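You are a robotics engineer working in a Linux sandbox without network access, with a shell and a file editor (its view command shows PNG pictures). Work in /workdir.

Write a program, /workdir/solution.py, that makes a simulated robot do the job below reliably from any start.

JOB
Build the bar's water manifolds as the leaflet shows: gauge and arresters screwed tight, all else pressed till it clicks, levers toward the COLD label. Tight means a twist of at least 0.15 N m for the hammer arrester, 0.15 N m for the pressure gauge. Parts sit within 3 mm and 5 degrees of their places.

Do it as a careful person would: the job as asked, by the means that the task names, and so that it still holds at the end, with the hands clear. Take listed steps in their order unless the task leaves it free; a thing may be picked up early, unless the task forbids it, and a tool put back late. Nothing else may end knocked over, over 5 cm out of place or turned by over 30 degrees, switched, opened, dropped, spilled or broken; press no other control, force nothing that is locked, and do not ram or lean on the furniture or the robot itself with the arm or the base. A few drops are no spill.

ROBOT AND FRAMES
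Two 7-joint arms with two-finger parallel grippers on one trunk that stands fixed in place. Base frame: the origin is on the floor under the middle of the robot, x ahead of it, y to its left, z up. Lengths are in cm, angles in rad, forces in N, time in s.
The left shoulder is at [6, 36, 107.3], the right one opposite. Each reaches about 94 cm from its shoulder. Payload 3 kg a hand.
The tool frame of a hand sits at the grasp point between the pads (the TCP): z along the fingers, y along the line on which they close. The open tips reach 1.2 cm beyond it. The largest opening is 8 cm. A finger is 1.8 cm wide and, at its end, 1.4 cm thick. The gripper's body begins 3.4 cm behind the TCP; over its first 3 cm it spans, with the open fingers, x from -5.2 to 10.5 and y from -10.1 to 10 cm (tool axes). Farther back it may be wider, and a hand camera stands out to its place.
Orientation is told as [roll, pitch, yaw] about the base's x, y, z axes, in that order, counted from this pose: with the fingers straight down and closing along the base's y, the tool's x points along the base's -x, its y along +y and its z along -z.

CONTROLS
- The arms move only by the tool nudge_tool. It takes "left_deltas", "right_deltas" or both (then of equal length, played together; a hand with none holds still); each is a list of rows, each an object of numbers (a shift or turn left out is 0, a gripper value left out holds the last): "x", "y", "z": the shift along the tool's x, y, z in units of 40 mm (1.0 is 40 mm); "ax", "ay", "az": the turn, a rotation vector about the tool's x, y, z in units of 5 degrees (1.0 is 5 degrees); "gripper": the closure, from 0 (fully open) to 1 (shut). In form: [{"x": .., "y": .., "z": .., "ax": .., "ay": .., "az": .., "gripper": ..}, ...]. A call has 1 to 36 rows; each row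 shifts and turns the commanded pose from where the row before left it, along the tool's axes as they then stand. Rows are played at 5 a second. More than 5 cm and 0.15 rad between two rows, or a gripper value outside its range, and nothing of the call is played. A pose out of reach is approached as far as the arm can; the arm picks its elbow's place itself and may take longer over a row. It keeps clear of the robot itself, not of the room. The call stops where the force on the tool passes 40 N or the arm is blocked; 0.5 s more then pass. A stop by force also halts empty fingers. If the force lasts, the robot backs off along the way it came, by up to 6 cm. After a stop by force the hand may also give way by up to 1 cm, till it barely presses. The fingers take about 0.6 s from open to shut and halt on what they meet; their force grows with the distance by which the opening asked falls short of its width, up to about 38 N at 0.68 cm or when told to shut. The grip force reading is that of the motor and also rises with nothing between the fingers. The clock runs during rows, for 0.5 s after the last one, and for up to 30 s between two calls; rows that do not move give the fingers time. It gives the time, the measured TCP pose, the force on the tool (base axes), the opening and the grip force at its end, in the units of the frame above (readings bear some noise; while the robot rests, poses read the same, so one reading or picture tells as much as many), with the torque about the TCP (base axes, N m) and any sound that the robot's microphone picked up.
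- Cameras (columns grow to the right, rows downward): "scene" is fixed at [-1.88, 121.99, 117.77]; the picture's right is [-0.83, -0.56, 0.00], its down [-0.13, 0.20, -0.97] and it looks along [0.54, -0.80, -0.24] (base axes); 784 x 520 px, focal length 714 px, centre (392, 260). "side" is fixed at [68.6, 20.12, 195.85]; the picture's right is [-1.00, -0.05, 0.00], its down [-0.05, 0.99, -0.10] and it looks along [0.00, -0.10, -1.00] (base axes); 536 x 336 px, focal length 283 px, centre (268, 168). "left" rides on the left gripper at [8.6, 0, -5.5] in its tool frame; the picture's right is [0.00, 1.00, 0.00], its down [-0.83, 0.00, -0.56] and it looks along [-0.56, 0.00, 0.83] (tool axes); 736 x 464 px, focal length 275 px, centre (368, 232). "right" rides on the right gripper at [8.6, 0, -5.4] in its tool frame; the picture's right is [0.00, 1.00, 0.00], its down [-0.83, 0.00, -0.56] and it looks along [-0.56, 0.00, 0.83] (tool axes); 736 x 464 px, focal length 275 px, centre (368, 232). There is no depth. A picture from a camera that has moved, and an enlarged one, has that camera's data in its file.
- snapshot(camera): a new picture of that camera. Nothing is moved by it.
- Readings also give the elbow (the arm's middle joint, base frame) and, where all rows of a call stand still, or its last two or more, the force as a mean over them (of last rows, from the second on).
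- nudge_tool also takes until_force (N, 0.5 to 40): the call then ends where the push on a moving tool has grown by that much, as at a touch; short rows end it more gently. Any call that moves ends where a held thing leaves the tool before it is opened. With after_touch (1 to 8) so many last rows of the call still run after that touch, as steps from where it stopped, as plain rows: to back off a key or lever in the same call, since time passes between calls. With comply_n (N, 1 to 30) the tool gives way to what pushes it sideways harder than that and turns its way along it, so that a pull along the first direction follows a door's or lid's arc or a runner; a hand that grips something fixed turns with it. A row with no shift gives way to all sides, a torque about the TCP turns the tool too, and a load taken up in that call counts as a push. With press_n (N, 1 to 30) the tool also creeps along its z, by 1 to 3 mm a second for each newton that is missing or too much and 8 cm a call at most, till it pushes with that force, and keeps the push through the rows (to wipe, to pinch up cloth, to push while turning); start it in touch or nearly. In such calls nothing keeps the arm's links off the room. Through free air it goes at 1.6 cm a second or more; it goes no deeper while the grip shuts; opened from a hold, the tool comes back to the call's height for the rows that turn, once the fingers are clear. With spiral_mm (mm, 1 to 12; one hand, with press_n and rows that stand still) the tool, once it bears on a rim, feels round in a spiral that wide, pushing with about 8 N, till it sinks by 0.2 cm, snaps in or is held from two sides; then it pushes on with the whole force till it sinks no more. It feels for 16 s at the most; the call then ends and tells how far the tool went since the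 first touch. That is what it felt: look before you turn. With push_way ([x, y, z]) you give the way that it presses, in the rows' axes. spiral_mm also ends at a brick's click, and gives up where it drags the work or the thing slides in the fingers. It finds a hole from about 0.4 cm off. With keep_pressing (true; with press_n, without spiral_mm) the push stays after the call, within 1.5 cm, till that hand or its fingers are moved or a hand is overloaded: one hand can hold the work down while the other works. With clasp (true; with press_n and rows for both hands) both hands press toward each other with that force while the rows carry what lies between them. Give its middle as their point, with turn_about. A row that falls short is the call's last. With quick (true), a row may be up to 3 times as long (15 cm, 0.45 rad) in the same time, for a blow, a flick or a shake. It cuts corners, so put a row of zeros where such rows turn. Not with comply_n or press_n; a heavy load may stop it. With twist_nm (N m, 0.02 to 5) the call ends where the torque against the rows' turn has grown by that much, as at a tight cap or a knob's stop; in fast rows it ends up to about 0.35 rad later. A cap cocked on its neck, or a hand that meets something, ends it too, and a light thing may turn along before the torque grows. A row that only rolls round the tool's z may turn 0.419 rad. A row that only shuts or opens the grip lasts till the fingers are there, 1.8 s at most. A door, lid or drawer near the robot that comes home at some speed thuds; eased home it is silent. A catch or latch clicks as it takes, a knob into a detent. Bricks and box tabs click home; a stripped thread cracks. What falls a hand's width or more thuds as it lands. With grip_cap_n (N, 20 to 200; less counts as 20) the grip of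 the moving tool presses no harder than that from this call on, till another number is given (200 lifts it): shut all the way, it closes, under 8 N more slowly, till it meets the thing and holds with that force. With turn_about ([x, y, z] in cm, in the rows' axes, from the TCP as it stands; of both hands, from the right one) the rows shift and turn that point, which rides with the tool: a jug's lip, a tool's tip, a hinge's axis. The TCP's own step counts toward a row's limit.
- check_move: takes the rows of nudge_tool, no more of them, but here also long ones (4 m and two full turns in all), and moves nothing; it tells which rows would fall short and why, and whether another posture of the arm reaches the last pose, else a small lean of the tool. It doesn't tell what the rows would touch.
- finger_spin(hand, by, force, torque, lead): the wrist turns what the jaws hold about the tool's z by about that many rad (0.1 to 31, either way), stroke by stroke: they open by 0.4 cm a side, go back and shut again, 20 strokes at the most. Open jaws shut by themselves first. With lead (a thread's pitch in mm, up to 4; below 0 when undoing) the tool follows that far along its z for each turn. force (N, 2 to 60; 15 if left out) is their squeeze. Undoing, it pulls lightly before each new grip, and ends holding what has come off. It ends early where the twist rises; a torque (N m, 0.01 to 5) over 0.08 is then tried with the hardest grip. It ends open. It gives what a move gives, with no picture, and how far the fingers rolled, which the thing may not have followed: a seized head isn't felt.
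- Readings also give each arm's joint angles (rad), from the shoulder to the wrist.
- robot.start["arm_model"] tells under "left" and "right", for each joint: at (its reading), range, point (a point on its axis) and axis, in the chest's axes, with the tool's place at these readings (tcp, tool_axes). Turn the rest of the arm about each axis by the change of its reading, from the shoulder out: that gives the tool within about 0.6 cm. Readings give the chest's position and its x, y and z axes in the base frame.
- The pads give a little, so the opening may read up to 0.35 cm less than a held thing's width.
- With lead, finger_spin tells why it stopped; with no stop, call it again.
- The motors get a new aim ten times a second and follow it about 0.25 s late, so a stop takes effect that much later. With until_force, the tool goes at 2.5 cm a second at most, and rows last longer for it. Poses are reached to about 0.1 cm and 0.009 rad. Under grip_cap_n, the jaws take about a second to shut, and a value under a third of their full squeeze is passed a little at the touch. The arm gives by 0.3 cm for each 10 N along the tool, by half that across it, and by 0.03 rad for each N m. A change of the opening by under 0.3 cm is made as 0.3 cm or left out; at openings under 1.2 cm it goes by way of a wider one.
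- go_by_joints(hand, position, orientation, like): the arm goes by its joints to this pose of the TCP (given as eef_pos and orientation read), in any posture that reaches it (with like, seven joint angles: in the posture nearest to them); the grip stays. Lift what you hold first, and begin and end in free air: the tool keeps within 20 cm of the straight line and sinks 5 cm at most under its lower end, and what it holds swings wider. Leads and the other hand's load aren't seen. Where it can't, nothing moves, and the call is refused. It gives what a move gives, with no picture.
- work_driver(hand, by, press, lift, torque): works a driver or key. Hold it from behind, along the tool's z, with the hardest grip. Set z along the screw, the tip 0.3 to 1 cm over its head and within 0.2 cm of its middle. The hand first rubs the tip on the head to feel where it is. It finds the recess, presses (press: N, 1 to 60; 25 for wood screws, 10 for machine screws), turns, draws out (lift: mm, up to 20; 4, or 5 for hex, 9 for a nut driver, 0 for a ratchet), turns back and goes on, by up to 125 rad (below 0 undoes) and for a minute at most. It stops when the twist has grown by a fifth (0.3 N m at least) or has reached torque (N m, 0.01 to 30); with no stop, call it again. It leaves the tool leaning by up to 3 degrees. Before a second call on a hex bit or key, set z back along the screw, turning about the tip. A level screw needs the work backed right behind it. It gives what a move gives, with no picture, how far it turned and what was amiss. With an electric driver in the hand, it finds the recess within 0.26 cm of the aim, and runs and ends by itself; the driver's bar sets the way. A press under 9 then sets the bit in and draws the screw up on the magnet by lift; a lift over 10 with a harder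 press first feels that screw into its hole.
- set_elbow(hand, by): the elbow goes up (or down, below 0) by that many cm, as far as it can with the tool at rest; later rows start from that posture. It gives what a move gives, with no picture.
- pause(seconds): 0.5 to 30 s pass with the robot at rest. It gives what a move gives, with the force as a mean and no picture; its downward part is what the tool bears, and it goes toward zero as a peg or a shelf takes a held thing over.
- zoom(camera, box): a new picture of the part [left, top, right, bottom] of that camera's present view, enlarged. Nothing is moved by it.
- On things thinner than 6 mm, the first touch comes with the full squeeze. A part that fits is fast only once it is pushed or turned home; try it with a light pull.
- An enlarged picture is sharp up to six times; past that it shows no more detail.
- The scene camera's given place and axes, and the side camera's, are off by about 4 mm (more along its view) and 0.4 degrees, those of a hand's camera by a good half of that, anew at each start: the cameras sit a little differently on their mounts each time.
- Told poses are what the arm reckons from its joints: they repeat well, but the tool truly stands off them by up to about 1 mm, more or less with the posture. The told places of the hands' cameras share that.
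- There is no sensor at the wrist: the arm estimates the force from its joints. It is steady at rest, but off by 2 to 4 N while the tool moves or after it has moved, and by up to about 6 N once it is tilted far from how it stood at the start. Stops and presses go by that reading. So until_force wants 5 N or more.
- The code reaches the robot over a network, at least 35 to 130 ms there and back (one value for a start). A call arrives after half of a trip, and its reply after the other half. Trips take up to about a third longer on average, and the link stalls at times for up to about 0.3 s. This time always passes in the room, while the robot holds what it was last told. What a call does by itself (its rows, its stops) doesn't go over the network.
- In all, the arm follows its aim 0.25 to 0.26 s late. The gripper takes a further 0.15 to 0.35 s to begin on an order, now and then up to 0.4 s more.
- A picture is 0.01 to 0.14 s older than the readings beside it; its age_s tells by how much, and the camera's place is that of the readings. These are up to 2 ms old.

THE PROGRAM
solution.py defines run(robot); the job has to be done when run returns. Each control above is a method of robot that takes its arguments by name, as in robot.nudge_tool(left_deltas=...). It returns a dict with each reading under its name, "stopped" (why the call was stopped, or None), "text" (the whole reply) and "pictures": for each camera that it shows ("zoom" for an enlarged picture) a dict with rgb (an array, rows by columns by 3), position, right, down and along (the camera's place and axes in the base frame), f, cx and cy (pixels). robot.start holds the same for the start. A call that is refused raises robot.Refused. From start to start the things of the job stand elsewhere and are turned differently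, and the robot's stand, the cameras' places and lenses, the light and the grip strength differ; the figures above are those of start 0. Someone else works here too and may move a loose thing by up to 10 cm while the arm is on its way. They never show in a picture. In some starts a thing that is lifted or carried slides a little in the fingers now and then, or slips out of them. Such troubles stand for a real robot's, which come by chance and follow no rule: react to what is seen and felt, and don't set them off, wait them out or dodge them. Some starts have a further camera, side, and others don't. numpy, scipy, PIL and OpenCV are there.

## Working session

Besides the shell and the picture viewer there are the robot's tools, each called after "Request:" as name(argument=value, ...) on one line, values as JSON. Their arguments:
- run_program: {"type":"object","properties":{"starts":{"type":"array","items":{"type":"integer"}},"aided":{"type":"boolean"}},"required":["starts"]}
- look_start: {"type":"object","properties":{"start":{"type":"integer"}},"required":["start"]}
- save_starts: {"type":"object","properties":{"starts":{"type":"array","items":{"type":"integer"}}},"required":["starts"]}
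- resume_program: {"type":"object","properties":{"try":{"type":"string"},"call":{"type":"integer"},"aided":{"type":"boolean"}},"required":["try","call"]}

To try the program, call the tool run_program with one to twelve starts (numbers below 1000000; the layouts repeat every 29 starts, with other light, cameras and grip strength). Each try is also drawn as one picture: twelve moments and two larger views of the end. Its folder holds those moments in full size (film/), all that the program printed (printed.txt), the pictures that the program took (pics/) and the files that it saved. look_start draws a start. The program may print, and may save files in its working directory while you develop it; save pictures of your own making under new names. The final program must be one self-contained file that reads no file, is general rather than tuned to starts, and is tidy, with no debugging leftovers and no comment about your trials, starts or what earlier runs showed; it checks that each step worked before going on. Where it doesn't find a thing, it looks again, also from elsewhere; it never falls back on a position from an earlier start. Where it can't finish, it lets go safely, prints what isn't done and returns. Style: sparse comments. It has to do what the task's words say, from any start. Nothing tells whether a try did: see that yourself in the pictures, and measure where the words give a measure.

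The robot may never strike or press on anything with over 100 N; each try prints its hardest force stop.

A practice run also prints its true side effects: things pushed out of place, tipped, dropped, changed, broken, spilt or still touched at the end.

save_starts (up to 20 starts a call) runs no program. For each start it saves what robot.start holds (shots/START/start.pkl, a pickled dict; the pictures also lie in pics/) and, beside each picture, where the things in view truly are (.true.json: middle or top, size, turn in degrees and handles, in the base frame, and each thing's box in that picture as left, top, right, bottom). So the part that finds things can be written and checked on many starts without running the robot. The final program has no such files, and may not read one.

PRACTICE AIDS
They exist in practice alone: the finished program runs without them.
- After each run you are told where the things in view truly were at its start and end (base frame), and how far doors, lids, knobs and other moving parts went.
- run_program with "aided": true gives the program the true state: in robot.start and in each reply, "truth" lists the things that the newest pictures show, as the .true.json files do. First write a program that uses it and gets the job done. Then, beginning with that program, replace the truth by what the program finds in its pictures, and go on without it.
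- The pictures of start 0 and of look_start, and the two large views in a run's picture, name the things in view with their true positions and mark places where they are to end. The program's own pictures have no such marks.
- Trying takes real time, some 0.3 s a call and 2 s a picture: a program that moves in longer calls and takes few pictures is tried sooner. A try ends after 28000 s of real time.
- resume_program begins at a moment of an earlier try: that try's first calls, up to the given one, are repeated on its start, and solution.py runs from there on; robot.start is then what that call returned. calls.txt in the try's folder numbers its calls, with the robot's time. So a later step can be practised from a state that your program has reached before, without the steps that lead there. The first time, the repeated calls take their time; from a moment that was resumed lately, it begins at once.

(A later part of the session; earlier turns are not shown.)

```bash
cd /workdir && head -270 src/g_plan.py
```

```text
Grip = namedtuple("Grip", "tool width cost fits skew slack", defaults=(False, 0, 1.5))
Move = namedtuple("Move", "hand part grasp held grip goal cost")
LEANS = (0, 12, 24, 36, 42, 48, 54, 60, 66, 72, 90, 105, 120, 132)
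SPINS = np.arange(24) * 15 * DEG
DOWNWARD = pose(R=DOWN)
EXTRA_MOVE = 1.0
# Places along a part's axis where it can be pinched, and its width there.
SHAFTS = {"arrester": ((0.8, 2, 3.3, 4.1, 4.9, 6, 7.2), 2.52), "valve": ((-2.9, 2.9), 2.45),
          "stub": ((0.6, 2, 3.3, 4.6, 6), 1.56)}


def hull_points(solids, pitch):
    points = np.vstack([scan(solids, np.eye(4), pitch, [X, -X, Y, -Y, Z])[0]] + [s.v for s in solids])
    return points[np.unique(np.round(points / pitch * 1.5), axis=0, return_index=True)[1]]


FINGER = hull_points([box((-0.9, 0, -0.7), (0.9, 1.45, 1.2), HIDDEN), box((-1.1, 0.4, -3.4), (1.1, 2.6, -2.4), HIDDEN),
                      box((-1, 0.3, -2.4), (1, 2.0, -1.3), HIDDEN)], 0.7)
BODY = hull_points([block([(3, 10.2, -11), (2.6, 10.2, -6), (1.9, 10.2, -3.4)], HIDDEN),
                    box((-5.25, -1.6, -8.1), (-3.1, 1.6, -4.4), HIDDEN), box((-2, -11, -16), (2, 11, -11), HIDDEN),
                    lathe([(4.6, -17), (4.6, -11)], HIDDEN, sides=12), box((3, -0.8, -10), (8, 0.8, -7), HIDDEN),
                    block([(0.95, 1.3, -1.35), (0.95, 1.3, 1.35)], HIDDEN, pose((9.35, 0, -6.63)) @ turn(Y * 56 * DEG))],
                   1.3)


def finger_points(openings):
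    one = FINGER + np.reshape(openings, (-1, 1, 1)) / 2 * Y
    return np.concatenate([one, one * (1, -1, 1)], 1)


def opening(grip):
    return min(8, grip.width / np.cos(grip.skew) + 2.6 * abs(np.tan(grip.skew)) + grip.slack)


def clear_of(kind, G, width):
    """Whether the hand at G touches the part nowhere but between its pads."""
    points = apply(G, np.vstack([*finger_points([width + 0.25, width + 1.5]), BODY]))
    return not any((points @ s.n.T < s.d + 0.08).all(1).any() for s in SOLIDS[kind])


def grasps(at, spins, leans, height, lying):
    """Tool poses on a round handle along z; lying is how high its axis is when it lies on the bench."""
    for spin, lean, side in product(spins, [a * DEG for a in leans], (1, -1)):
        if lean or side > 0:
            c, s = np.cos(lean), np.sin(lean)
            ahead = max(1.2 * c + 0.9 * s, 1.0)
            off = max(0, 1.2 * s + 0.9 * abs(c) + 0.22 - lying) * (lean > 20 * DEG)
            yield at @ turn(Z * spin) @ pose((side * off, 0, height(ahead))) @ turn(Y * side * lean) @ DOWNWARD, lean


def pinch(rest, handle, yaw, roll, pitch, width):
    """The tool, open to that width, as low over a handle of a lying part as the bench allows."""
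    R = rot(Z * yaw) @ rot(X * roll) @ rot(Y * pitch) @ DOWN
    up, handle = rot(Z * yaw) @ rot(X * roll) @ Z, apply(rest, handle)
    low = apply(pose(handle, R), finger_points([width])[0])[:, 2].min()
    return inv(rest) @ pose(handle + up * (0.2 - low) / up[2], R)


def valve_grips():
    for end in np.eye(4), turn(Y * np.pi):
        for spin in -14 * DEG, 14 * DEG:
            for G, _ in grasps(end, (spin, spin + np.pi), LEANS[2:], lambda ahead: 1.85 + ahead, 1.25):
                if G[1, 2] > 0:
                    yield Grip(G, 2.45, 0.3)
        for spin, back in product(np.arange(-2, 3) * 15 * DEG, (0, 1)):
            for G, lean in grasps(end, [spin + np.pi * (back - 0.5)], LEANS[:4], lambda _: 2.35, 9):
                yield Grip(G, 2.45, spin ** 2 + lean, not lean and not back and end[2, 2] > 0)
    for rest, side, pitch in product(RESTS["valve"][1:3], (1, -1), range(-50, 51, 10)):
        yield Grip(pinch(rest, (0, 0, 0), side * np.pi / 2, 0, pitch * DEG, 7.6), 6.1, 0.6)


def manifold_grips(kind, middle, clamps):
    for x in OUTLETS:
        cost, close = ((x - middle) / 4) ** 2, abs(x - middle) < 3.5
        for G, lean in grasps(pose(X * x), (np.pi / 2, -np.pi / 2), LEANS, lambda ahead: 4.15 + ahead, 1.8):
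            for out, back in (0, 0), (0.4, 0), (0.8, 0), (0.4, 0.5), (0.8, 0.5):
                moved = shifted(G, (0, -back * np.sign(G[1, 2]), out))
                if clear_of(kind, moved, 1.57):
                    yield Grip(moved, 1.57, cost + out + 2 * back, close and lean < 0.5)
                    break
        for G, lean in grasps(pose(X * x), [s for s in SPINS[::2] if abs(np.cos(s)) > 0.1], LEANS[:3], lambda _: 5.4, 9):
            yield Grip(G, 1.57, cost + 0.4, close and lean < 0.5)
    for x, width in [(x, 3.85) for x in clamps] + [(x, 2.84) for x in (-2.75, 2.75) if x not in clamps]:
        at = pose((x, 0, 2.15 if width < 3 else 1.92)) @ ALONG_X @ turn(Z * np.pi / 2)
        for G, _ in grasps(at, (0, np.pi), range(54, 127, 12), lambda _: 0, 1.8):
            yield Grip(G, width, ((x - middle) / 5) ** 2 + 0.3)


def round_grips(kind, width, lying, top, lower, most):
    for G, lean in grasps(np.eye(4), [0], LEANS, lambda _: top, lying):
        yield Grip(G, width, lean * (lean <= most), lean <= most)
    for height, diameter in lower:
        for G, _ in grasps(np.eye(4), [0], LEANS[5:], lambda _: height, lying):
            if clear_of(kind, G, diameter + 0.3):
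                yield Grip(G, diameter, 0.3)


@lru_cache
def far_grips(family):
    """Less sure grips on a lying part: narrow, rolled, or skew, so that the closing fingers swing the part."""
    heights, width = SHAFTS.get(family, ((), 0))
    ways = [(0, 0, 1.5), (0, 0, 0.6), (8, 0, 1.5), (8, 0, 0.6), (15, 0, 1.5)]
    ways += [(0, 20, 1.2), (8, 20, 1.2), (0, 35, 1.2), (0, 45, 1.2), (0, 52, 1.2)] * (family != "valve")
    found, pitches = [], {s * a for a in (0, 10, 20, 30, 36, 40, 44, 48, 54) for s in (1, -1)}
    for z, pitch, (roll, skew, slack), rest in product(heights, pitches, ways, RESTS.get(family, [])[1:3]):
        overhang = (1.8 + width * np.sin(skew * DEG)) / np.cos(skew * DEG) / 2 - 0.3
        for r, s, yaw in set(product((roll, -roll), (skew, -skew), (0, np.pi))):
            if not skew or overhang < z < 8.2 - overhang:
                grip = Grip(None, width, 2.5 + roll / 6 + skew / 12 - slack, False, s * DEG, slack)
                found.append(grip._replace(tool=pinch(rest, Z * z, yaw, r * DEG, pitch * DEG, opening(grip))))
    return found


def handles(part):
    """Where the fingers can close on the part as it lies: (middle, closing direction, width)."""
    if part.family == "manifold":
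        shafts = [(pose((x, 0, 2.15)) @ ALONG_X, 3.0) for x in np.arange(14.4, part.cloud[:, 0].min() + 0.5, -1.8)]
        shafts += [(pose((x, 0, 5.4)), 1.57) for x in OUTLETS]
    else:
        heights, width = SHAFTS.get(part.family, ((2.6,), 4.6))
        shafts = [(pose(Z * z), width) for z in heights]
    for at, width in shafts:
        middle, axis = (part.T @ at)[:3, 3], (part.T @ at)[:3, 2]
        for spin in np.arange(28) * np.pi / 14:
            yield middle, rot(axis * spin) @ unit(np.cross(axis, Z + 1e-6 * X)), width
    for way in (1, -1) if part.family == "valve" else ():
        yield part.T[:3, 3], way * part.T[:3, 2], 6.1


def free_grips(part):
    """Grips for a part that lies anyhow; bite is how far the pads reach past the handle's middle."""
    back, centre = inv(part.T), part.middle()
    for middle, y, width in handles(part):
        if abs(y[2]) < 0.45:
            x = unit(np.cross(Z, y))
            R, cost = np.c_[x, y, np.cross(x, y)], 3 + 3 * abs(y[2]) + ((middle - centre) ** 2).sum() / 16
            for pitch, bite in product(np.arange(-60, 61, 12) * DEG, (1.0, 0.65, 0.3)):
                lift = 1.2 * np.cos(pitch) + 0.9 * abs(np.sin(pitch)) - bite
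                G = back @ pose(middle - lift * R[:, 2], R @ rot(Y * pitch))
                yield from (Grip(G, width, cost + 2.5 - bite - slack, slack=slack) for slack in (1.5, 0.6))


GRIPS = {"cold manifold": list(manifold_grips("cold manifold", 0, (-8.8, 8.8))),
         "hot manifold": list(manifold_grips("hot manifold", 3.3, (-2.75, 8.8))),
         "valve": list(valve_grips()),
         "stub": list(round_grips("hot stub", 1.82, 0.82, 7.6, [(4.2, 1.56), (1.6, 1.56)], 0.25)),
         "arrester": list(round_grips("arrester", 2.52, 1.28, 6.6, [(4.6, 2.52), (2.8, 2.52)], 0)),
         "gauge": list(round_grips("gauge", 4.5, 2.3, 2.9, [(-0.15, 2.4)], 0))}
GRIPS["board"] = [g._replace(tool=SEATS[row + " manifold"][0] @ g.tool) for row in ROWS
                  for g in GRIPS["cold manifold"] if g.fits]


class Ground:
    """The heights of what stands on the bench, each widened by a choice of margins (cm)."""
    LO, SHAPE, CELL = np.array([10.0, -90.0]), (460, 740), 0.25

    def __init__(self, things):
        top, self.maps = np.full(self.SHAPE, BENCH, np.float32), {}
        for thing in things:
            points = apply(thing.T, thing.cloud)
            np.maximum.at(top.reshape(-1), self.index(points), points[:, 2].astype(np.float32))
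        for k in range(1, 35):
            top = cv2.dilate(top, cv2.getStructuringElement(cv2.MORPH_RECT if k % 2 else cv2.MORPH_CROSS, (3, 3)))
            if k * self.CELL in (0.25, 0.75, 1.5, 2.5, 3.5, 6.5, 8.5):
                self.maps[k * self.CELL] = top

    @classmethod
    def index(cls, points):
        cells = ((points[..., :2] - cls.LO) / cls.CELL).astype(np.int32)
        return np.clip(cells[..., 0], 0, cls.SHAPE[0] - 1) * cls.SHAPE[1] + np.clip(cells[..., 1], 0, cls.SHAPE[1] - 1)

    def room(self, points, margin):
        return (points[..., 2] - self.maps[margin].reshape(-1)[self.index(points)]).min(-1)

    def arm_room(self, balls):
        return np.minimum(self.room(balls, 3.5) - 6, self.room(balls, 6.5) - 3)


def rate(hand, tools, openings, ground, bare):
    """The cost of each tool pose: inf where it is out of reach or meets something (the fingers: something on bare)."""
    cost, openings = np.full(len(tools), np.inf), np.broadcast_to(openings, len(tools))
    within = np.flatnonzero(np.linalg.norm(tools[:, :3, 3] - 20.7 * tools[:, :3, 2] - hand.shoulder, axis=1) < 81)
    for i in np.array_split(within, len(within) // 400 + 1):
        tips = apply_each(tools[i], finger_points(openings[i]))
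        fits = bare.room(tips, 0.25) > 0.1
        i, tight = i[fits], bare.room(tips[fits], 0.75) < 0
        body = apply_each(tools[i], BODY)
        fits = ground.room(body, 0.75) > 0.45
        i, tight = i[fits], 0.6 * tight[fits] + 0.4 * np.clip(1.5 - ground.room(body[fits], 1.5), 0, 2)
        strain, _, balls = postures(tools[i], hand.shoulder, hand.side)
        room = ground.arm_room(balls)
        crowded = 0.3 * np.clip(6 - ground.room(balls, 8.5), 0, 3) + 4 * np.maximum(0, 0.6 - room)
        cost[i] = np.where(room > 0, strain + tight + crowded, np.inf)
    return cost + 0.8 * (1 - tools[:, 2, 2] ** 2) + 6 * np.maximum(0, 0.62 + tools[:, 2, 2])


def variants(part):
    """The poses that a part may be taken to have; a lying round part is turned as in its rest first."""
    T, axis = part.T, part.T[:3, 2]
    if part.family not in ROUND:
        return [T]
    if abs(axis[2]) > 0.8:
        return [T @ turn(Z * spin) for spin in SPINS]
    level = pose(T[:3, 3], np.c_[np.cross(unit(np.cross(Z, axis)), axis), unit(np.cross(Z, axis)), axis])
    return [level, level @ turn(Z * np.pi)]


def layings(part):
    """The ways to lay the part on its side."""
    rests = RESTS[part.family][1:3]
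    return [rests[0], rests[0] @ turn(Z * np.pi)] if part.family in ROUND else rests


def grips(part):
    return GRIPS.get(part.kind) or GRIPS[part.family]


def sensible(tools):
    return (tools[..., 2, 2] < -0.3) & (np.abs(tools[..., 2, 1]) < 0.3)


def rated(part, pairs, hands, things):
    """Those of these (pose of the part, grip) that a hand can take, as moves without a goal, cheapest first."""
    bare, ground, found = Ground(things), Ground(things + [part]), []
    options = [Move(None, part, nudged(T @ g.tool, np.r_[0, 0, 0, Z * g.skew]), inv(g.tool), g, None, g.cost)
               for T, g in pairs]
    for hand in hands if options else ():
        costs = rate(hand, np.array([m.grasp for m in options]), [opening(m.grip) for m in options], ground, bare)
        found += [m._replace(hand=hand, cost=m.cost + c) for m, c in zip(options, costs) if c < np.inf]
    return sorted(found, key=lambda m: m.cost)


def free_holds(part, some, hands, things, count):
    found = rated(part, [(part.T, g) for g in some], hands, things)
    return list(islice((m for m in found if clear_of(part.kind, m.grip.tool, m.grip.width)), count))


def holds(part, hands, things, anyhow=False):
    """The ways to take hold of the part and lift it, cheapest first."""
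    def usable(poses, some):
        return rated(part, [(T, g) for T, g in product(poses, some) if sensible(T @ g.tool)], hands, things)

    found = usable(variants(part), grips(part))
    if not any(m.cost < 2.5 for m in found) and abs(part.T[2, 2]) < 0.8:
        found += usable(variants(part)[:1], far_grips(part.family))
    if anyhow and not any(m.cost < 4 for m in found):
        part_as_laid = part.at(variants(part)[0])
        some = [g for g in free_grips(part_as_laid) if g.cost < 7 and sensible(part_as_laid.T @ g.tool)]
        found += [m._replace(part=part) for m in free_holds(part_as_laid, some, hands, things, 150)]
    return sorted(found, key=lambda m: m.cost)


def moves(options, goals, costs, ground):
    """The best move to each of the goals that has one, cheapest first."""
    goals, costs = np.reshape(goals, (-1, 4, 4)), np.ravel(costs)
    best, tried, worked = [None] * len(goals), set(), []
    for option in options:
        tools, key = goals @ inv(option.held), (option.hand, id(option.grip))
        i = np.flatnonzero(sensible(tools) & (costs < np.inf))
        if len(i) and key not in tried and worked.count(option.hand) < 6:
            tried.add(key)
            total = rate(option.hand, tools[i], option.grip.width + option.grip.slack, ground, ground)
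            total += option.cost + costs[i]
            total += 0.15 * np.arccos(np.clip(tools[i, :3, 0] @ option.grasp[:3, 0], -1, 1))
            worked += [option.hand] * int(total.min() < np.inf)
            for k, cost in zip(i, total):
                if cost < (best[k].cost if best[k] else np.inf):
                    best[k] = option._replace(goal=goals[k], cost=cost)
    return sorted(filter(None, best), key=lambda m: m.cost)
```

```bash
cd /workdir && tail -n +271 src/g_plan.py
```

```text
def brink(part, area):
    """For each cell: the danger that the part, let fall there, leaves the bench."""
    inward = ndimage.distance_transform_edt(area) - ndimage.distance_transform_edt(~area)
    rolls = part.family in ("arrester", "stub")
    return np.maximum(0, (18 if rolls else 9) - inward.reshape(-1) * Ground.CELL) ** 2 / 50


def as_it_hangs(part):
    return pose(Z * (part.T[2, 3] - apply(part.T, part.cloud)[:, 2].min()), part.T[:3, :3])


def spots(part, rests, ground, area, merit, count=16):
    """Poses (place by turn) in which the part can rest on free bench inside area, and their costs."""
    free = area & (ground.maps[0.25] < BENCH + 0.1)
    space = (ndimage.distance_transform_edt(free) * Ground.CELL).reshape(-1)
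    cells = np.argwhere(free[::8, ::8]) * 8 * Ground.CELL + Ground.LO
    cells = np.c_[cells, np.full(len(cells), BENCH)]
    turned = [turn(Z * yaw) @ rest for rest in rests for yaw in SPINS]
    turned = [shifted(T, -part.at(T).middle() * (1, 1, 0)) for T in turned]
    room = np.array([space[Ground.index(cells[:, None] + apply(T, part.probes[::4]))].min(1) for T in turned]).T
    cost = np.where(room > 1.2, 0.05 * np.maximum(0, 6 - room) ** 2, np.inf)
    cost += (merit(cells) + 0.7 * brink(part, area)[Ground.index(cells)])[:, None]
    rank, chosen = cost.min(1), []
    while len(chosen) < count and rank.min() < np.inf:
        chosen.append(rank.argmin())
        rank[np.linalg.norm(cells - cells[chosen[-1]], axis=1) < 6] = np.inf
    return np.reshape([[shifted(T, cells[i]) for T in turned] for i in chosen], (-1, len(turned), 4, 4)), cost[chosen]


def distances(hand, points):
    return np.linalg.norm(points[..., :2] - hand.shoulder[:2], axis=-1)


class Route:
    """The ways from the bench to some seats, for one part among things that stay where they are."""

    def __init__(self, part, seats, hands, things, area):
        self.part, self.hands, self.things, self.ground, self.area = part, hands, things, Ground(things), area
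        self.seats = np.array([T @ turn(Z * a) for T in seats for a in (SPINS if part.family in ROUND else [0])])
        last = [(rate(hand, self.seats @ g.tool, opening(g), self.ground, self.ground).min() + g.cost, hand, g)
                for hand, g in product(hands, grips(part)) if g.fits]
        self.last = sorted((f for f in last if f[0] < np.inf), key=lambda f: f[0])

    def places(self, options, rests, count):
        def merit(cells):
            reach = [np.min([np.maximum(0, np.abs(distances(h, cells) - 60) - 10) for h in hands], 0)
                     for hands in ({m.hand for m in options} or self.hands, {f[1] for f in self.last[:6]} or self.hands)]
            come, go = (np.linalg.norm(cells - p, axis=1) for p in (self.part.middle(), self.seats[:, :3, 3].mean(0)))
            return 0.1 * sum(reach) + 0.01 * (come + go) + 0.1 * np.maximum(0, 24 - go)

        return spots(self.part, rests, self.ground, self.area, merit, count if options else 0)

    def onward(self, goals, ways):
        """For each goal, the cost of going on from there by the best of these (cost, hand, grip)."""
        best = np.full(goals.shape[:-2], np.inf)
        for cost, hand, grip in ways:
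            tools = goals @ grip.tool
            i = sensible(tools)
            best[i] = np.minimum(best[i], cost + rate(hand, tools[i], opening(grip), self.ground, self.ground))
        return best

    def direct(self, options):
        fitting = {(hand, id(grip)) for _, hand, grip in self.last}
        options = [m for m in options if (m.hand, id(m.grip)) in fitting]
        return moves(options, self.seats, np.zeros(len(self.seats)), self.ground)[:1]

    def upright(self, options, count=16):
        """The best move that stands the part where it can be taken to a seat."""
        goals, costs = self.places(options, RESTS[self.part.family][:1], count)
        onward = self.onward(goals, [f for hand in self.hands for f in [f for f in self.last if f[1] is hand][:5]])
        if self.part.family in ROUND:
            onward = onward.min(1, keepdims=True)
        return moves(options, goals, costs + onward + EXTRA_MOVE, self.ground)[:1]

    def lying(self, options):
        """The best move that lays the part where it can be stood up."""
        goals, costs = self.places(options, layings(self.part), 10)
        raising = [g for g in grips(self.part) if g.cost < 0.7 and -0.7 < g.tool[2, 2] < -0.45]
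        if self.part.family in ROUND:
            raising += [g._replace(tool=turn(Z * np.pi) @ g.tool) for g in raising]
        onward = self.onward(goals, [(g.cost, hand, g) for hand, g in product(self.hands, raising)])
        for move in moves(options, goals, costs + onward, self.ground)[:4]:
            for then in self.upright(holds(self.part.at(move.goal), self.hands, self.things), 8):
                return [move._replace(cost=move.cost + then.cost)]
        return []

    def best(self, options):
        """The first move of the cheapest way to a seat."""
        found = []
        for way, enough in (self.direct, 4), (self.upright, 7), (self.lying, 0):
            found = sorted(found + way(options), key=lambda m: m.cost)
            if found and found[0].cost < enough:
                break
        return found[:1]

    def roomy(self, options):
        """Moves that leave the part, resting in any way, well clear of other things; those with a way on first."""
        space = clearances(self.things)

        def merit(cells):
            reach = np.min([np.abs(distances(hand, cells) - 60) for hand in self.hands], 0)
            return 0.1 * np.maximum(0, reach - 10) + 0.4 * np.maximum(0, 14 - space[Ground.index(cells)])

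        rests = RESTS[self.part.family][::3] + layings(self.part)
        found = moves(options, *spots(self.part, rests, self.ground, self.area, merit), self.ground)
        if options and not found:
            rests = [as_it_hangs(self.part.at(options[0].grasp @ options[0].held))]
            return [], moves(options, *spots(self.part, rests, self.ground, self.area, merit), self.ground)
        for move in found[:80:10]:
            for then in self.best(holds(self.part.at(move.goal), self.hands, self.things)):
                return [move._replace(cost=move.cost + then.cost + EXTRA_MOVE)], found
        return [], found

    def aside(self, options):
        """The best move that leaves the part on free bench."""
        return self.upright(options) or self.lying(options) or sum(self.roomy(options), [])[:1]


def inner_area(points):
    """The convex hull of the points less a margin, as a mask like Ground's."""
    cells = ((points[:, :2] - Ground.LO) / Ground.CELL).astype(np.int32)
    hull = cv2.fillConvexPoly(np.zeros(Ground.SHAPE, np.uint8), cv2.convexHull(cells[:, ::-1].copy()), 1)
    return ndimage.distance_transform_edt(hull) * Ground.CELL > 3


def clearances(things):
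    return (ndimage.distance_transform_edt(Ground(things).maps[0.25] < BENCH + 0.1) * Ground.CELL).reshape(-1)


def berth(board, rack, hands, fixed, loose, area):
    """How the board has to be shifted for the rack's hand to reach all outlets, and for any hand all nipples."""
    shifts = np.array([(x, y, 0.0) for x in range(-26, 9, 2) for y in range(-24, 25, 2)])
    outlets, nipples = (apply(board.T, [T[:3, 3] for kind in kinds for T in SEATS[kind]]) + shifts[:, None]
                        for kinds in (("cold stub", "hot stub"), ("arrester", "gauge")))
    hand = min(hands, key=lambda h: distances(h, rack.T[:3, 3]))
    reach = np.maximum(distances(hand, outlets).max(1), np.min([distances(h, nipples) for h in hands], 0).max(1))
    length = np.linalg.norm(shifts, axis=1)
    if reach[length.argmin()] < 77.5:
        return np.zeros(3)
    plate = apply(board.T, [(x, y, 0) for x in np.linspace(-18, 18, 19) for y in np.linspace(-8.5, 8.5, 7)])
    sweep = Ground.index(plate + shifts[:, None, None] * np.linspace(0, 1, 9)[:, None, None])
    space = clearances(fixed)[sweep].min(2)
    cost = 0.5 * np.maximum(0, reach - 75) + 0.04 * length + 0.3 * np.maximum(0, 5 - space[:, -1])
    cost += sum(0.4 * (clearances([t])[sweep].min((1, 2)) < 2.5) for t in loose)
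    core = apply(board.T, list(product((-13, 13), (-4, 4), [0]))) + shifts[:, None]
    safe = area.reshape(-1)[Ground.index(core)].all(1) & (space.min(1) > np.minimum(2.5, space[:, 0] - 0.3))
    return shifts[np.where(safe & (length > 3) | (length == 0), cost, np.inf).argmin()]


def pushes(part, way):
    """Poses of the tool with its shut fingertips just behind the part."""
    points, axis = apply(part.T, part.cloud), part.T[:3, 0 if part.family == "manifold" else 2]
    low = points[points[:, 2] < points[:, 2].min() + 2.6]
    rear = low[low @ way < (low @ way).min() + 0.3].mean(0)
    for aside, quarter, pitch in product((0, -0.7, 0.7), range(4), np.arange(-2, 3) * 18 * DEG):
        tip = rear - 2.3 * way + aside * np.cross(Z, way)
        yield tool(tip + Z * (1.2 * np.cos(pitch) + 0.9 * abs(np.sin(pitch)) - 0.35), heading(axis) + quarter * np.pi / 2, pitch)


def slides(part, hands, things, area):
    """Moves that draw or push a part that can't be lifted to a freer or nearer place, best first."""
    bare, ground, points = Ground(things), Ground(things + [part]), apply(part.T, part.cloud[::4])
    axis, lengths = part.T[:3, 0 if part.family == "manifold" else 2], np.arange(0, 17, 2)
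    pulls, danger, found = free_holds(part, free_grips(part), hands, things, 8), brink(part, area), []
    for way in (rot(Z * (heading(axis) + spin)) @ X for spin in SPINS):
        shifts = lengths[:, None] * way
        cells, middles = Ground.index(points + shifts[:, None]), part.middle() + shifts
        caught = np.mean(bare.maps[0.25].reshape(-1)[cells] > points[:, 2] + 0.3, 1)
        risk = danger[Ground.index(middles)]
        safe = area.reshape(-1)[Ground.index(middles)] | (risk <= risk[0])
        free = np.logical_and.accumulate(safe & (caught < caught[0] + 0.04))
        plight = np.clip(bare.maps[3.5].reshape(-1)[cells] - points[:, 2].min(), 0, 4).mean(1) + 0.03 * lengths
        plight += 0.2 * np.maximum(0, np.min([distances(hand, middles) for hand in hands], 0) - 74)
        plight += 0.3 * risk
        if not (free & (plight < plight[0] - 0.1)).any():
            continue
        shoves = [Move(hand, part, T, inv(T) @ part.T, Grip(None, 0, 0, slack=0), None, 3)
                  for T in pushes(part, way) for hand in hands]
        for hand in hands:
            ways = [m for m in pulls + shoves if m.hand is hand]
            tools, gaps = np.array([m.grasp for m in ways]), np.array([opening(m.grip) for m in ways])
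            strain = np.where(gaps > 0, 0, rate(hand, tools, 0, ground, ground) + 3)
            for shift, gain in zip(shifts[free][1:], (plight[0] - plight)[free][1:]):
                i = np.flatnonzero(strain < np.inf)
                strain[i] = np.maximum(strain[i], rate(hand, pose(shift) @ tools[i], gaps[i], bare, bare))
                found += [ways[k]._replace(goal=shifted(part.T, shift), cost=0.1 * strain[k] - gain)
                          for k in np.argsort(strain)[:3] if strain[k] < np.inf and gain > 0.1]
    return sorted(found, key=lambda m: m.cost)


def detour(hand, part, start, end, things, area):
    """Up to two corners on the level way along which a dropped part would come to the least harm."""
    cells = np.indices(Ground.SHAPE).reshape(2, -1).T * Ground.CELL + Ground.LO
    hazard = 1 + brink(part, area) + 0.5 * np.maximum(0, np.abs(distances(hand, cells) - 60) - 17)
    hazard += 3 * np.clip(1 - clearances(things) / 5, 0, 1)
    hazard += 3 * (Ground(things).maps[1.5].reshape(-1) > BENCH + 4.5)
    nodes = np.vstack([start, end, np.argwhere(area[::20, ::20]) * 20 * Ground.CELL + Ground.LO])
    legs = nodes[None] - nodes[:, None]
    along = nodes[:, None, None] + legs[:, :, None] * np.linspace(0, 1, 24)[:, None]
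    length = np.linalg.norm(legs, axis=-1)
    cost = hazard[Ground.index(along)].mean(-1) * length + 4 * (length > 0)
    return nodes[list(np.unravel_index((cost[0, :, None] + cost + cost[1]).argmin(), cost.shape))]


def spread(T):
    """A tool pose as place, lean (a level rotation vector) and yaw."""
    axis = np.cross(-Z, T[:3, 2])
    lean = axis * np.arccos(np.clip(-T[2, 2], -1, 1)) / (np.linalg.norm(axis) + 1e-9)
    return np.r_[T[:3, 3], lean, heading(-rot(-lean) @ T[:3, 0])]


def path(hand, goal, ground, points, corners=()):
    """Poses that take the tool (and these points of it) up, across above everything, and down to the goal.

    A load goes more slowly than an empty hand, and no higher than it has to.
    """
    ends = np.array([spread(hand.aim), spread(goal)])
    for end, roll in zip(ends, (hand.joints[6], postures(goal[None], hand.shoulder, hand.side)[1][0, 6])):
        natural = hand.side * roll + heading(end[:3] - hand.shoulder)
        end[6] = natural + wrap(end[6] - natural)
    corners = np.vstack([ends[0, :2], *corners, ends[1, :2]])
    run = np.r_[0, np.cumsum(np.linalg.norm(np.diff(corners, axis=0), axis=1) + 1e-6)]
    pace, slope, lowest = (2.5, 1.5, 3) if hand.load else (4, 0, 10 if run[-1] > 5 else 3)
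    change = ends[1] - ends[0]
    count = int(max(np.hypot(run[-1], change[2]) / pace, np.linalg.norm(change[3:]) / 0.125)) + 2
    line = np.linspace(*ends, count)
    line[:, :2] = np.transpose([np.interp(np.linspace(0, run[-1], count), run, c) for c in corners.T])
    line = np.array([pose(v[:3], rot(v[3:6]) @ rot(Z * v[6]) @ DOWN) for v in line])
    ramp = slope * np.maximum(0, np.abs(np.arange(count) - np.arange(count)[:, None]) - 1)
    for _ in range(12):
        cost, _, balls = postures(line, hand.shoulder, hand.side)
        body = apply_each(line, points)
        room = np.minimum(ground.room(body, 2.5) - 2, body[..., 2].min(1) - BENCH - lowest)
        room = np.minimum(room, np.where(cost < np.inf, ground.arm_room(balls) - 1.5, 0))
        if room.min() > -0.05 and cost.max() < np.inf:
            break
        line[:, 2, 3] = np.maximum(line[:, 2, 3], (np.where(room < 0, line[:, 2, 3] - room, 0) - ramp).max(1))
        out = (line[:, :3, 3] - hand.shoulder) * (1, 1, 0)
        out = unit(out) * np.sign(np.linalg.norm(out, axis=1) - 58)[:, None]
        line[:, :3, 3] -= out * ndimage.maximum_filter1d((cost == np.inf) * (room.min() > -0.05), 3)[:, None]
    rises, sinks = (abs(a[2, 3] - b[2, 3]) > 0.5 for a, b in ((hand.aim, line[0]), (goal, line[-1])))
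    return [line[0]] * 2 * int(rises) + list(line[1:]) + [line[-1], goal] * int(sinks) + [goal]
```

```bash
cd /workdir && cat src/h_rig.py
```

```text
SURVEY = (62, 40, 0, 15), (55, 14, 0, 20), (80, 16, -180, 30), (82, 46, -180, 30)
BENCH_BOX = (38, -72), (108, 82)
STOCK = ("gauge", 1), ("arrester", 2), ("cold valve", 3), ("hot valve", 3)
# These look the same the other way round, but fit only one way.
FLIPS = {"cold valve": turn(Y * np.pi), "hot valve": turn(Y * np.pi), "cold manifold": turn(Z * np.pi)}
SURE = 0.7


def rests_of(thing, heights=(0,)):
    rests = RESTS[thing.family][:2 if thing.family == "valve" else 3]
    return [pose(Z * (BENCH + height)) @ rest for height in heights for rest in rests]


def aligned(thing, T):
    """Of the poses in which the thing looks the same, the one nearest to T."""
    if thing.family in ROUND:
        R = thing.T[:3, :3].T @ T[:3, :3]
        return thing.T @ turn(Z * np.arctan2(R[1, 0] - R[0, 1], R[0, 0] + R[1, 1]))
    return min(thing.T, thing.T @ FLIPS.get(thing.kind, np.eye(4)), key=lambda other: gap(other, T)[1])


class Rig:
    """The two hands and what they have seen of the bench."""

    def __init__(self, robot):
        self.hands = [Hand(robot, name) for name in ("left", "right")]
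        self.things, self.lost, self.strays = [], set(), set()

    def others(self, thing):
        return [t for t in self.things if t is not thing]

    def outline(self, hand, width):
        load = [apply(hand.held, hand.load.probes)] if hand.load else []
        return np.vstack([BODY, finger_points([width])[0], *load])

    def check_load(self, hand):
        part = hand.load
        if part and hand.width < hand.girth - 0.7:
            self.unload(hand)
            part.T = shifted(part.T, Z * (BENCH - apply(part.T, part.cloud)[:, 2].min()))
            self.lost.add(part)
            raise Trouble(f"the {part.kind} slipped out of the {hand.name} hand")

    def unload(self, hand):
        hand.load.T = hand.pose @ hand.held
        self.things.append(hand.load)
        hand.load = None

    def travel(self, hand, goal):
        for other in self.hands:
            if other is not hand and not near(other.pose, other.parking, 5, 180):
                self.move(other, other.parking)
        self.move(hand, goal)

    def unwind(self, hand, ground, points):
        """Brings the arm into its plain posture, high above the bench."""
        spot = np.array([60, 40 * hand.side, 110])
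        if hand.pose[2, 3] < 106:
            above = pose(np.r_[(hand.aim[:2, 3] + spot[:2]) / 2, 110], hand.aim[:3, :3])
            hand.follow(path(hand, above, ground, points))
            self.check_load(hand)
        for place in (spot, hand.parking[:3, 3], (66, 18 * hand.side, 108)) if hand.pose[2, 3] > 101 else ():
            like = postures(tool(place)[None], hand.shoulder, hand.side)[1][0]
            with suppress(Trouble):
                hand.call("go_by_joints", position=list(map(float, place)), orientation=[0.0] * 3, like=like.tolist())
                break
        self.check_load(hand)

    def move(self, hand, goal):
        """Takes the hand to the goal, open unless it bears a load."""
        def wound_up():
            return np.abs(hand.joints[[0, 2]]).sum() > 3.3 and not hand.load and goal is not hand.parking

        ground, points = Ground(self.things), self.outline(hand, hand.width if hand.load else 8)
        for attempt in range(3):
            if attempt == 2 or wound_up():
                self.unwind(hand, ground, points)
            if near(hand.aim, goal, 2.5, 12):
                hand.follow([goal, goal], width=None if hand.load else 8)
            elif hand.load:
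                corners = detour(hand, hand.load, hand.aim[:2, 3], goal[:2, 3], self.things, self.area)
                hand.follow(path(hand, goal, ground, points, corners if attempt == 0 else ()), 3.2)
            else:
                hand.follow(path(hand, goal, ground, points), width=8)
            self.check_load(hand)
            if near(hand.pose, goal, 0.7, 3) and (attempt or not wound_up()):
                return
            if "force" in (hand.stopped or ""):
                raise Trouble(f"the {hand.name} hand met something on its way")
        raise Trouble(f"the {hand.name} hand did not get there")

    def park(self):
        for hand in self.hands:
            self.move(hand, hand.parking)

    def viewpoints(self, hand, point, distance, count):
        """Up to count tool poses, well apart, from which the hand's camera looks at the point."""
        ground, tools, extra = Ground(self.things), [], []
        for yaw, pitch, farther in product(SPINS[::2], (0, 15, 30), (0, 6, 12)):
            T = tool((0, 0, 0), yaw, pitch * DEG)
            tools.append(shifted(T, point - apply(T @ hand.camera, Z * (distance + farther))))
            extra.append(farther / 8)
        tools, chosen = np.array(tools), []
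        cost = rate(hand, tools, 8, ground, ground) + extra
        cost[ground.room(apply_each(tools, self.outline(hand, 8)), 3.5) < 3] = np.inf
        while len(chosen) < count and cost.min() < 3:
            chosen.append(tools[cost.argmin()])
            cost[tools[:, :2, 0] @ unit(chosen[-1][:2, 0]) > 0.25] = np.inf
        return sorted(chosen, key=lambda T: wrap(hand.side * spread(T)[6] + 1))

    def overlook(self, hand, goals):
        views = []
        for goal in goals:
            try:
                self.travel(hand, goal)
            except Trouble as trouble:
                print(trouble)
            views.append(hand.view())
        return views

    def far_views(self, hand, aside=0):
        return self.overlook(hand, [tool((x - aside / 2, (y + aside) * hand.side, 104 + abs(aside) / 3),
                                         yaw * hand.side * DEG, pitch * DEG) for x, y, yaw, pitch in SURVEY])

    def find(self, kind, count, views, least):
        """Adds that many things of the kind from the views (a list for each hand), looking again if need be."""
        thing = Thing(kind)
        for aside in 8, -8, None:
            found = search(thing, self.evidence, self.things, rests_of(thing), count)
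            if len(found) == count and found[-1][1] > least:
                self.things += [t for t, _ in found]
                return
            if aside:
                for hand, own in zip(self.hands, views):
                    own += self.far_views(hand, aside)
                self.evidence = Evidence(views[0] + views[1], *BENCH_BOX, 0.4)
        raise Trouble(f"did not find the {kind}")

    def survey(self):
        far = [self.far_views(hand) for hand in self.hands]
        self.evidence = Evidence(far[0] + far[1], *BENCH_BOX, 0.4)
        for kind in "leaflet", "board", "cold manifold", "hot manifold", "full rack":
            self.find(kind, 1, far, 0.45)
        self.leaflet, self.board, cold = self.things[:3]
        cold.T = min(cold.T, cold.T @ FLIPS[cold.kind], key=lambda T: T[1, 0])
        close = {hand: self.overlook(hand, self.viewpoints(hand, self.board.middle(), 24, 3)) for hand in self.hands[::-1]}
        mounts = calibrate([own + close[hand] for hand, own in zip(self.hands, far)], self.things[1:])
        for hand, mount in zip(self.hands, mounts):
            hand.mount = mount
        self.rack = Thing("rack", self.things.pop().T)
        self.things += [self.rack] + [Thing("cold stub" if paint == BLUE else "hot stub", self.rack.T @ at)
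                                      for paint, at in HOLES]
        self.evidence = Evidence(far[0] + far[1], *BENCH_BOX, 0.4)
        for kind, count in STOCK:
            self.find(kind, count, far, SURE)
        self.area = inner_area(np.vstack([self.evidence.bare_bench(), *(t.middle()[:2] for t in self.things)]))

    def rediscover(self, thing, views, others, radius):
        """Seeks the thing near its last place: (the thing as found, its score, whether it lies off the bench)."""
        span = radius + np.ptp(thing.cloud, axis=0).max() / 2
        lo, hi = np.maximum(thing.middle()[:2] - span, BENCH_BOX[0]), np.minimum(thing.middle()[:2] + span, BENCH_BOX[1])
        found = [(*f, False) for f in search(thing, Evidence(views, lo, hi, 0.4), others, rests_of(thing))]
        if len(views) < 2 or thing is self.board:
            return [f for f in found if abs(abs(f[0].T[2, 2]) - abs(thing.T[2, 2])) < 0.5 and f[1] > 0.85]
        bench = ndimage.binary_dilation(self.area, iterations=10).reshape(-1)
        surprises = [Surprise(view, others, lambda points: bench[Ground.index(points)]) for view in views]
        found += [(*f, True) for f in hunt(thing, surprises, others, lo, hi)]

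        def merit(t, score, stray):
            support = [s.support(t.kind, t.T[None])[0] for s in surprises]
            return score + 0.5 * np.sum(np.sort(support)[-2:]) - 0.12 * stray

        return sorted((f for f in found if f[1] > SURE), key=lambda f: -merit(*f))

    def locate(self, thing, views, radius):
        """Brings the thing's pose up to date from the views, or counts it as lost."""
        others = [t for t in self.others(thing) if t not in self.lost]
        found = [(*settle(thing, views, others), thing in self.strays)]
        if found[0][1] < SURE or thing in self.lost:
            found = self.rediscover(thing, views, others, radius) + found
        best, score, stray = found[0]
        angle = lever_turn(best, views, others) if thing.family == "valve" and abs(best.T[2, 2]) > 0.9 else 0
        if angle:
            best, score = settle(best.at(best.T @ turn(Z * angle)), views, others)
        if score < SURE - 0.15 * (thing not in self.lost):
            self.lost.add(thing)
        else:
            self.lost.discard(thing)
            (self.strays.add if stray else self.strays.discard)(thing)
            thing.T = aligned(best, thing.T)

    def measure(self, hand, view):
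        """Finds how the load sits between the fingers."""
        def in_hand(T, x):
            return hand.pose @ nudged(np.eye(4), x) @ inv(hand.pose) @ T

        def attempt(tilt, sag, reach, sigma):
            guess = shifted(hand.pose @ turn(Y * tilt) @ hand.held, -Z * sag)
            return fit_thing(part.at(guess), [view], self.things, sigma, reach, in_hand)

        part = hand.load
        plumb = part.family != "manifold" and min(-hand.pose[2, 2], abs(hand.held[2, 2])) > 0.99
        shift, give = (0.12, 0.001) if part.kind == "arrester" else (0.05, 0.005)
        T, share, count = attempt(0, 0, 0.5, (shift, 0.03, 0.012, 0.01, give, 0.02))
        slips = [(0, 0, 0.035, 0.65), (-0.3, 0, 0.035, 0.65), (0.3, 0, 0.035, 0.65)]
        if plumb:
            slips = [(0, 0, 0.001, 0.65)] + [(tilt, 0, 0.035, 0.36) for tilt in (0, -0.3, 0.3)]
        slips[1:1] = [(0, sag, slips[0][2], 0.5) for sag in (1.2, 2.4, -1.2)]
        for tilt, sag, give, enough in slips + [(tilt, 0, 0.035, slips[-1][3] - 0.1) for tilt in (-0.6, 0.6)]:
            if share < enough:
                slid = attempt(tilt, sag, 1.2, (0.12, 0.03, 0.3, 0.01, give, 0.02))
                if slid[1] > max(share, 0.45) and slid[1] * slid[2] > 1.22 * share * count + 3:
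                    T, share, count = slid
        if share < 0.3:
            raise Trouble(f"the {part.kind} does not sit in the {hand.name} hand as it should")
        hand.held = inv(hand.pose) @ T
        if part.family == "valve" and abs(hand.held[2, 2]) > 0.95:
            angle = lever_turn(part.at(T), [view], self.things)
            if abs(angle) > 15 * DEG:
                hand.held = hand.held @ turn(Z * angle)
                raise Trouble(f"the {part.kind}'s lever is not where it should be")
        view.hiders.append((part.solids, T))

    def review(self, views, focus=None):
        """Checks the thing in focus, and whatever else the views show."""
        for thing in sorted(self.things, key=lambda t: t is focus):
            if thing not in (self.leaflet, self.rack) and (thing is focus or thing not in self.lost):
                likely, seen = agreement(thing, views, self.others(thing))
                if thing is focus or (seen > 0.4 * len(views) and likely < 0.3):
                    self.locate(thing, views, 12)

    def observe(self, hand, focus=None):
        view = hand.view()
        if hand.load:
            self.measure(hand, view)
        self.review([view], focus)
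        if focus in self.lost:
            raise Trouble(f"the {focus.kind} is not where it was")

    def close_views(self, thing):
        views, point = [], np.r_[thing.middle()[:2], BENCH + 1]
        for hand in sorted(self.hands, key=lambda h: distances(h, point)):
            if len(views) < 2:
                views += self.overlook(hand, self.viewpoints(hand, point, 26, 3))
        return views

    def seek(self):
        """Looks for what is lost: around its last place, around the board, then all over the bench."""
        for _ in range(8):
            for thing in sorted(self.lost, key=self.things.index)[:1]:
                views, before = [], thing.middle()
                for radius, look in ((18, lambda: self.close_views(thing)), (40, lambda: self.close_views(self.board)),
                                     (150, lambda: sum(map(self.far_views, self.hands), []))):
                    if thing in self.lost:
                        views += look()
                        self.locate(thing, views, radius)
                        self.review(views)
                if thing in self.lost:
                    raise Stuck(f"the {thing.kind} is nowhere to be seen")
                if thing in self.strays and np.linalg.norm(thing.middle() - before) > 12:
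                    self.lost.add(thing)
```

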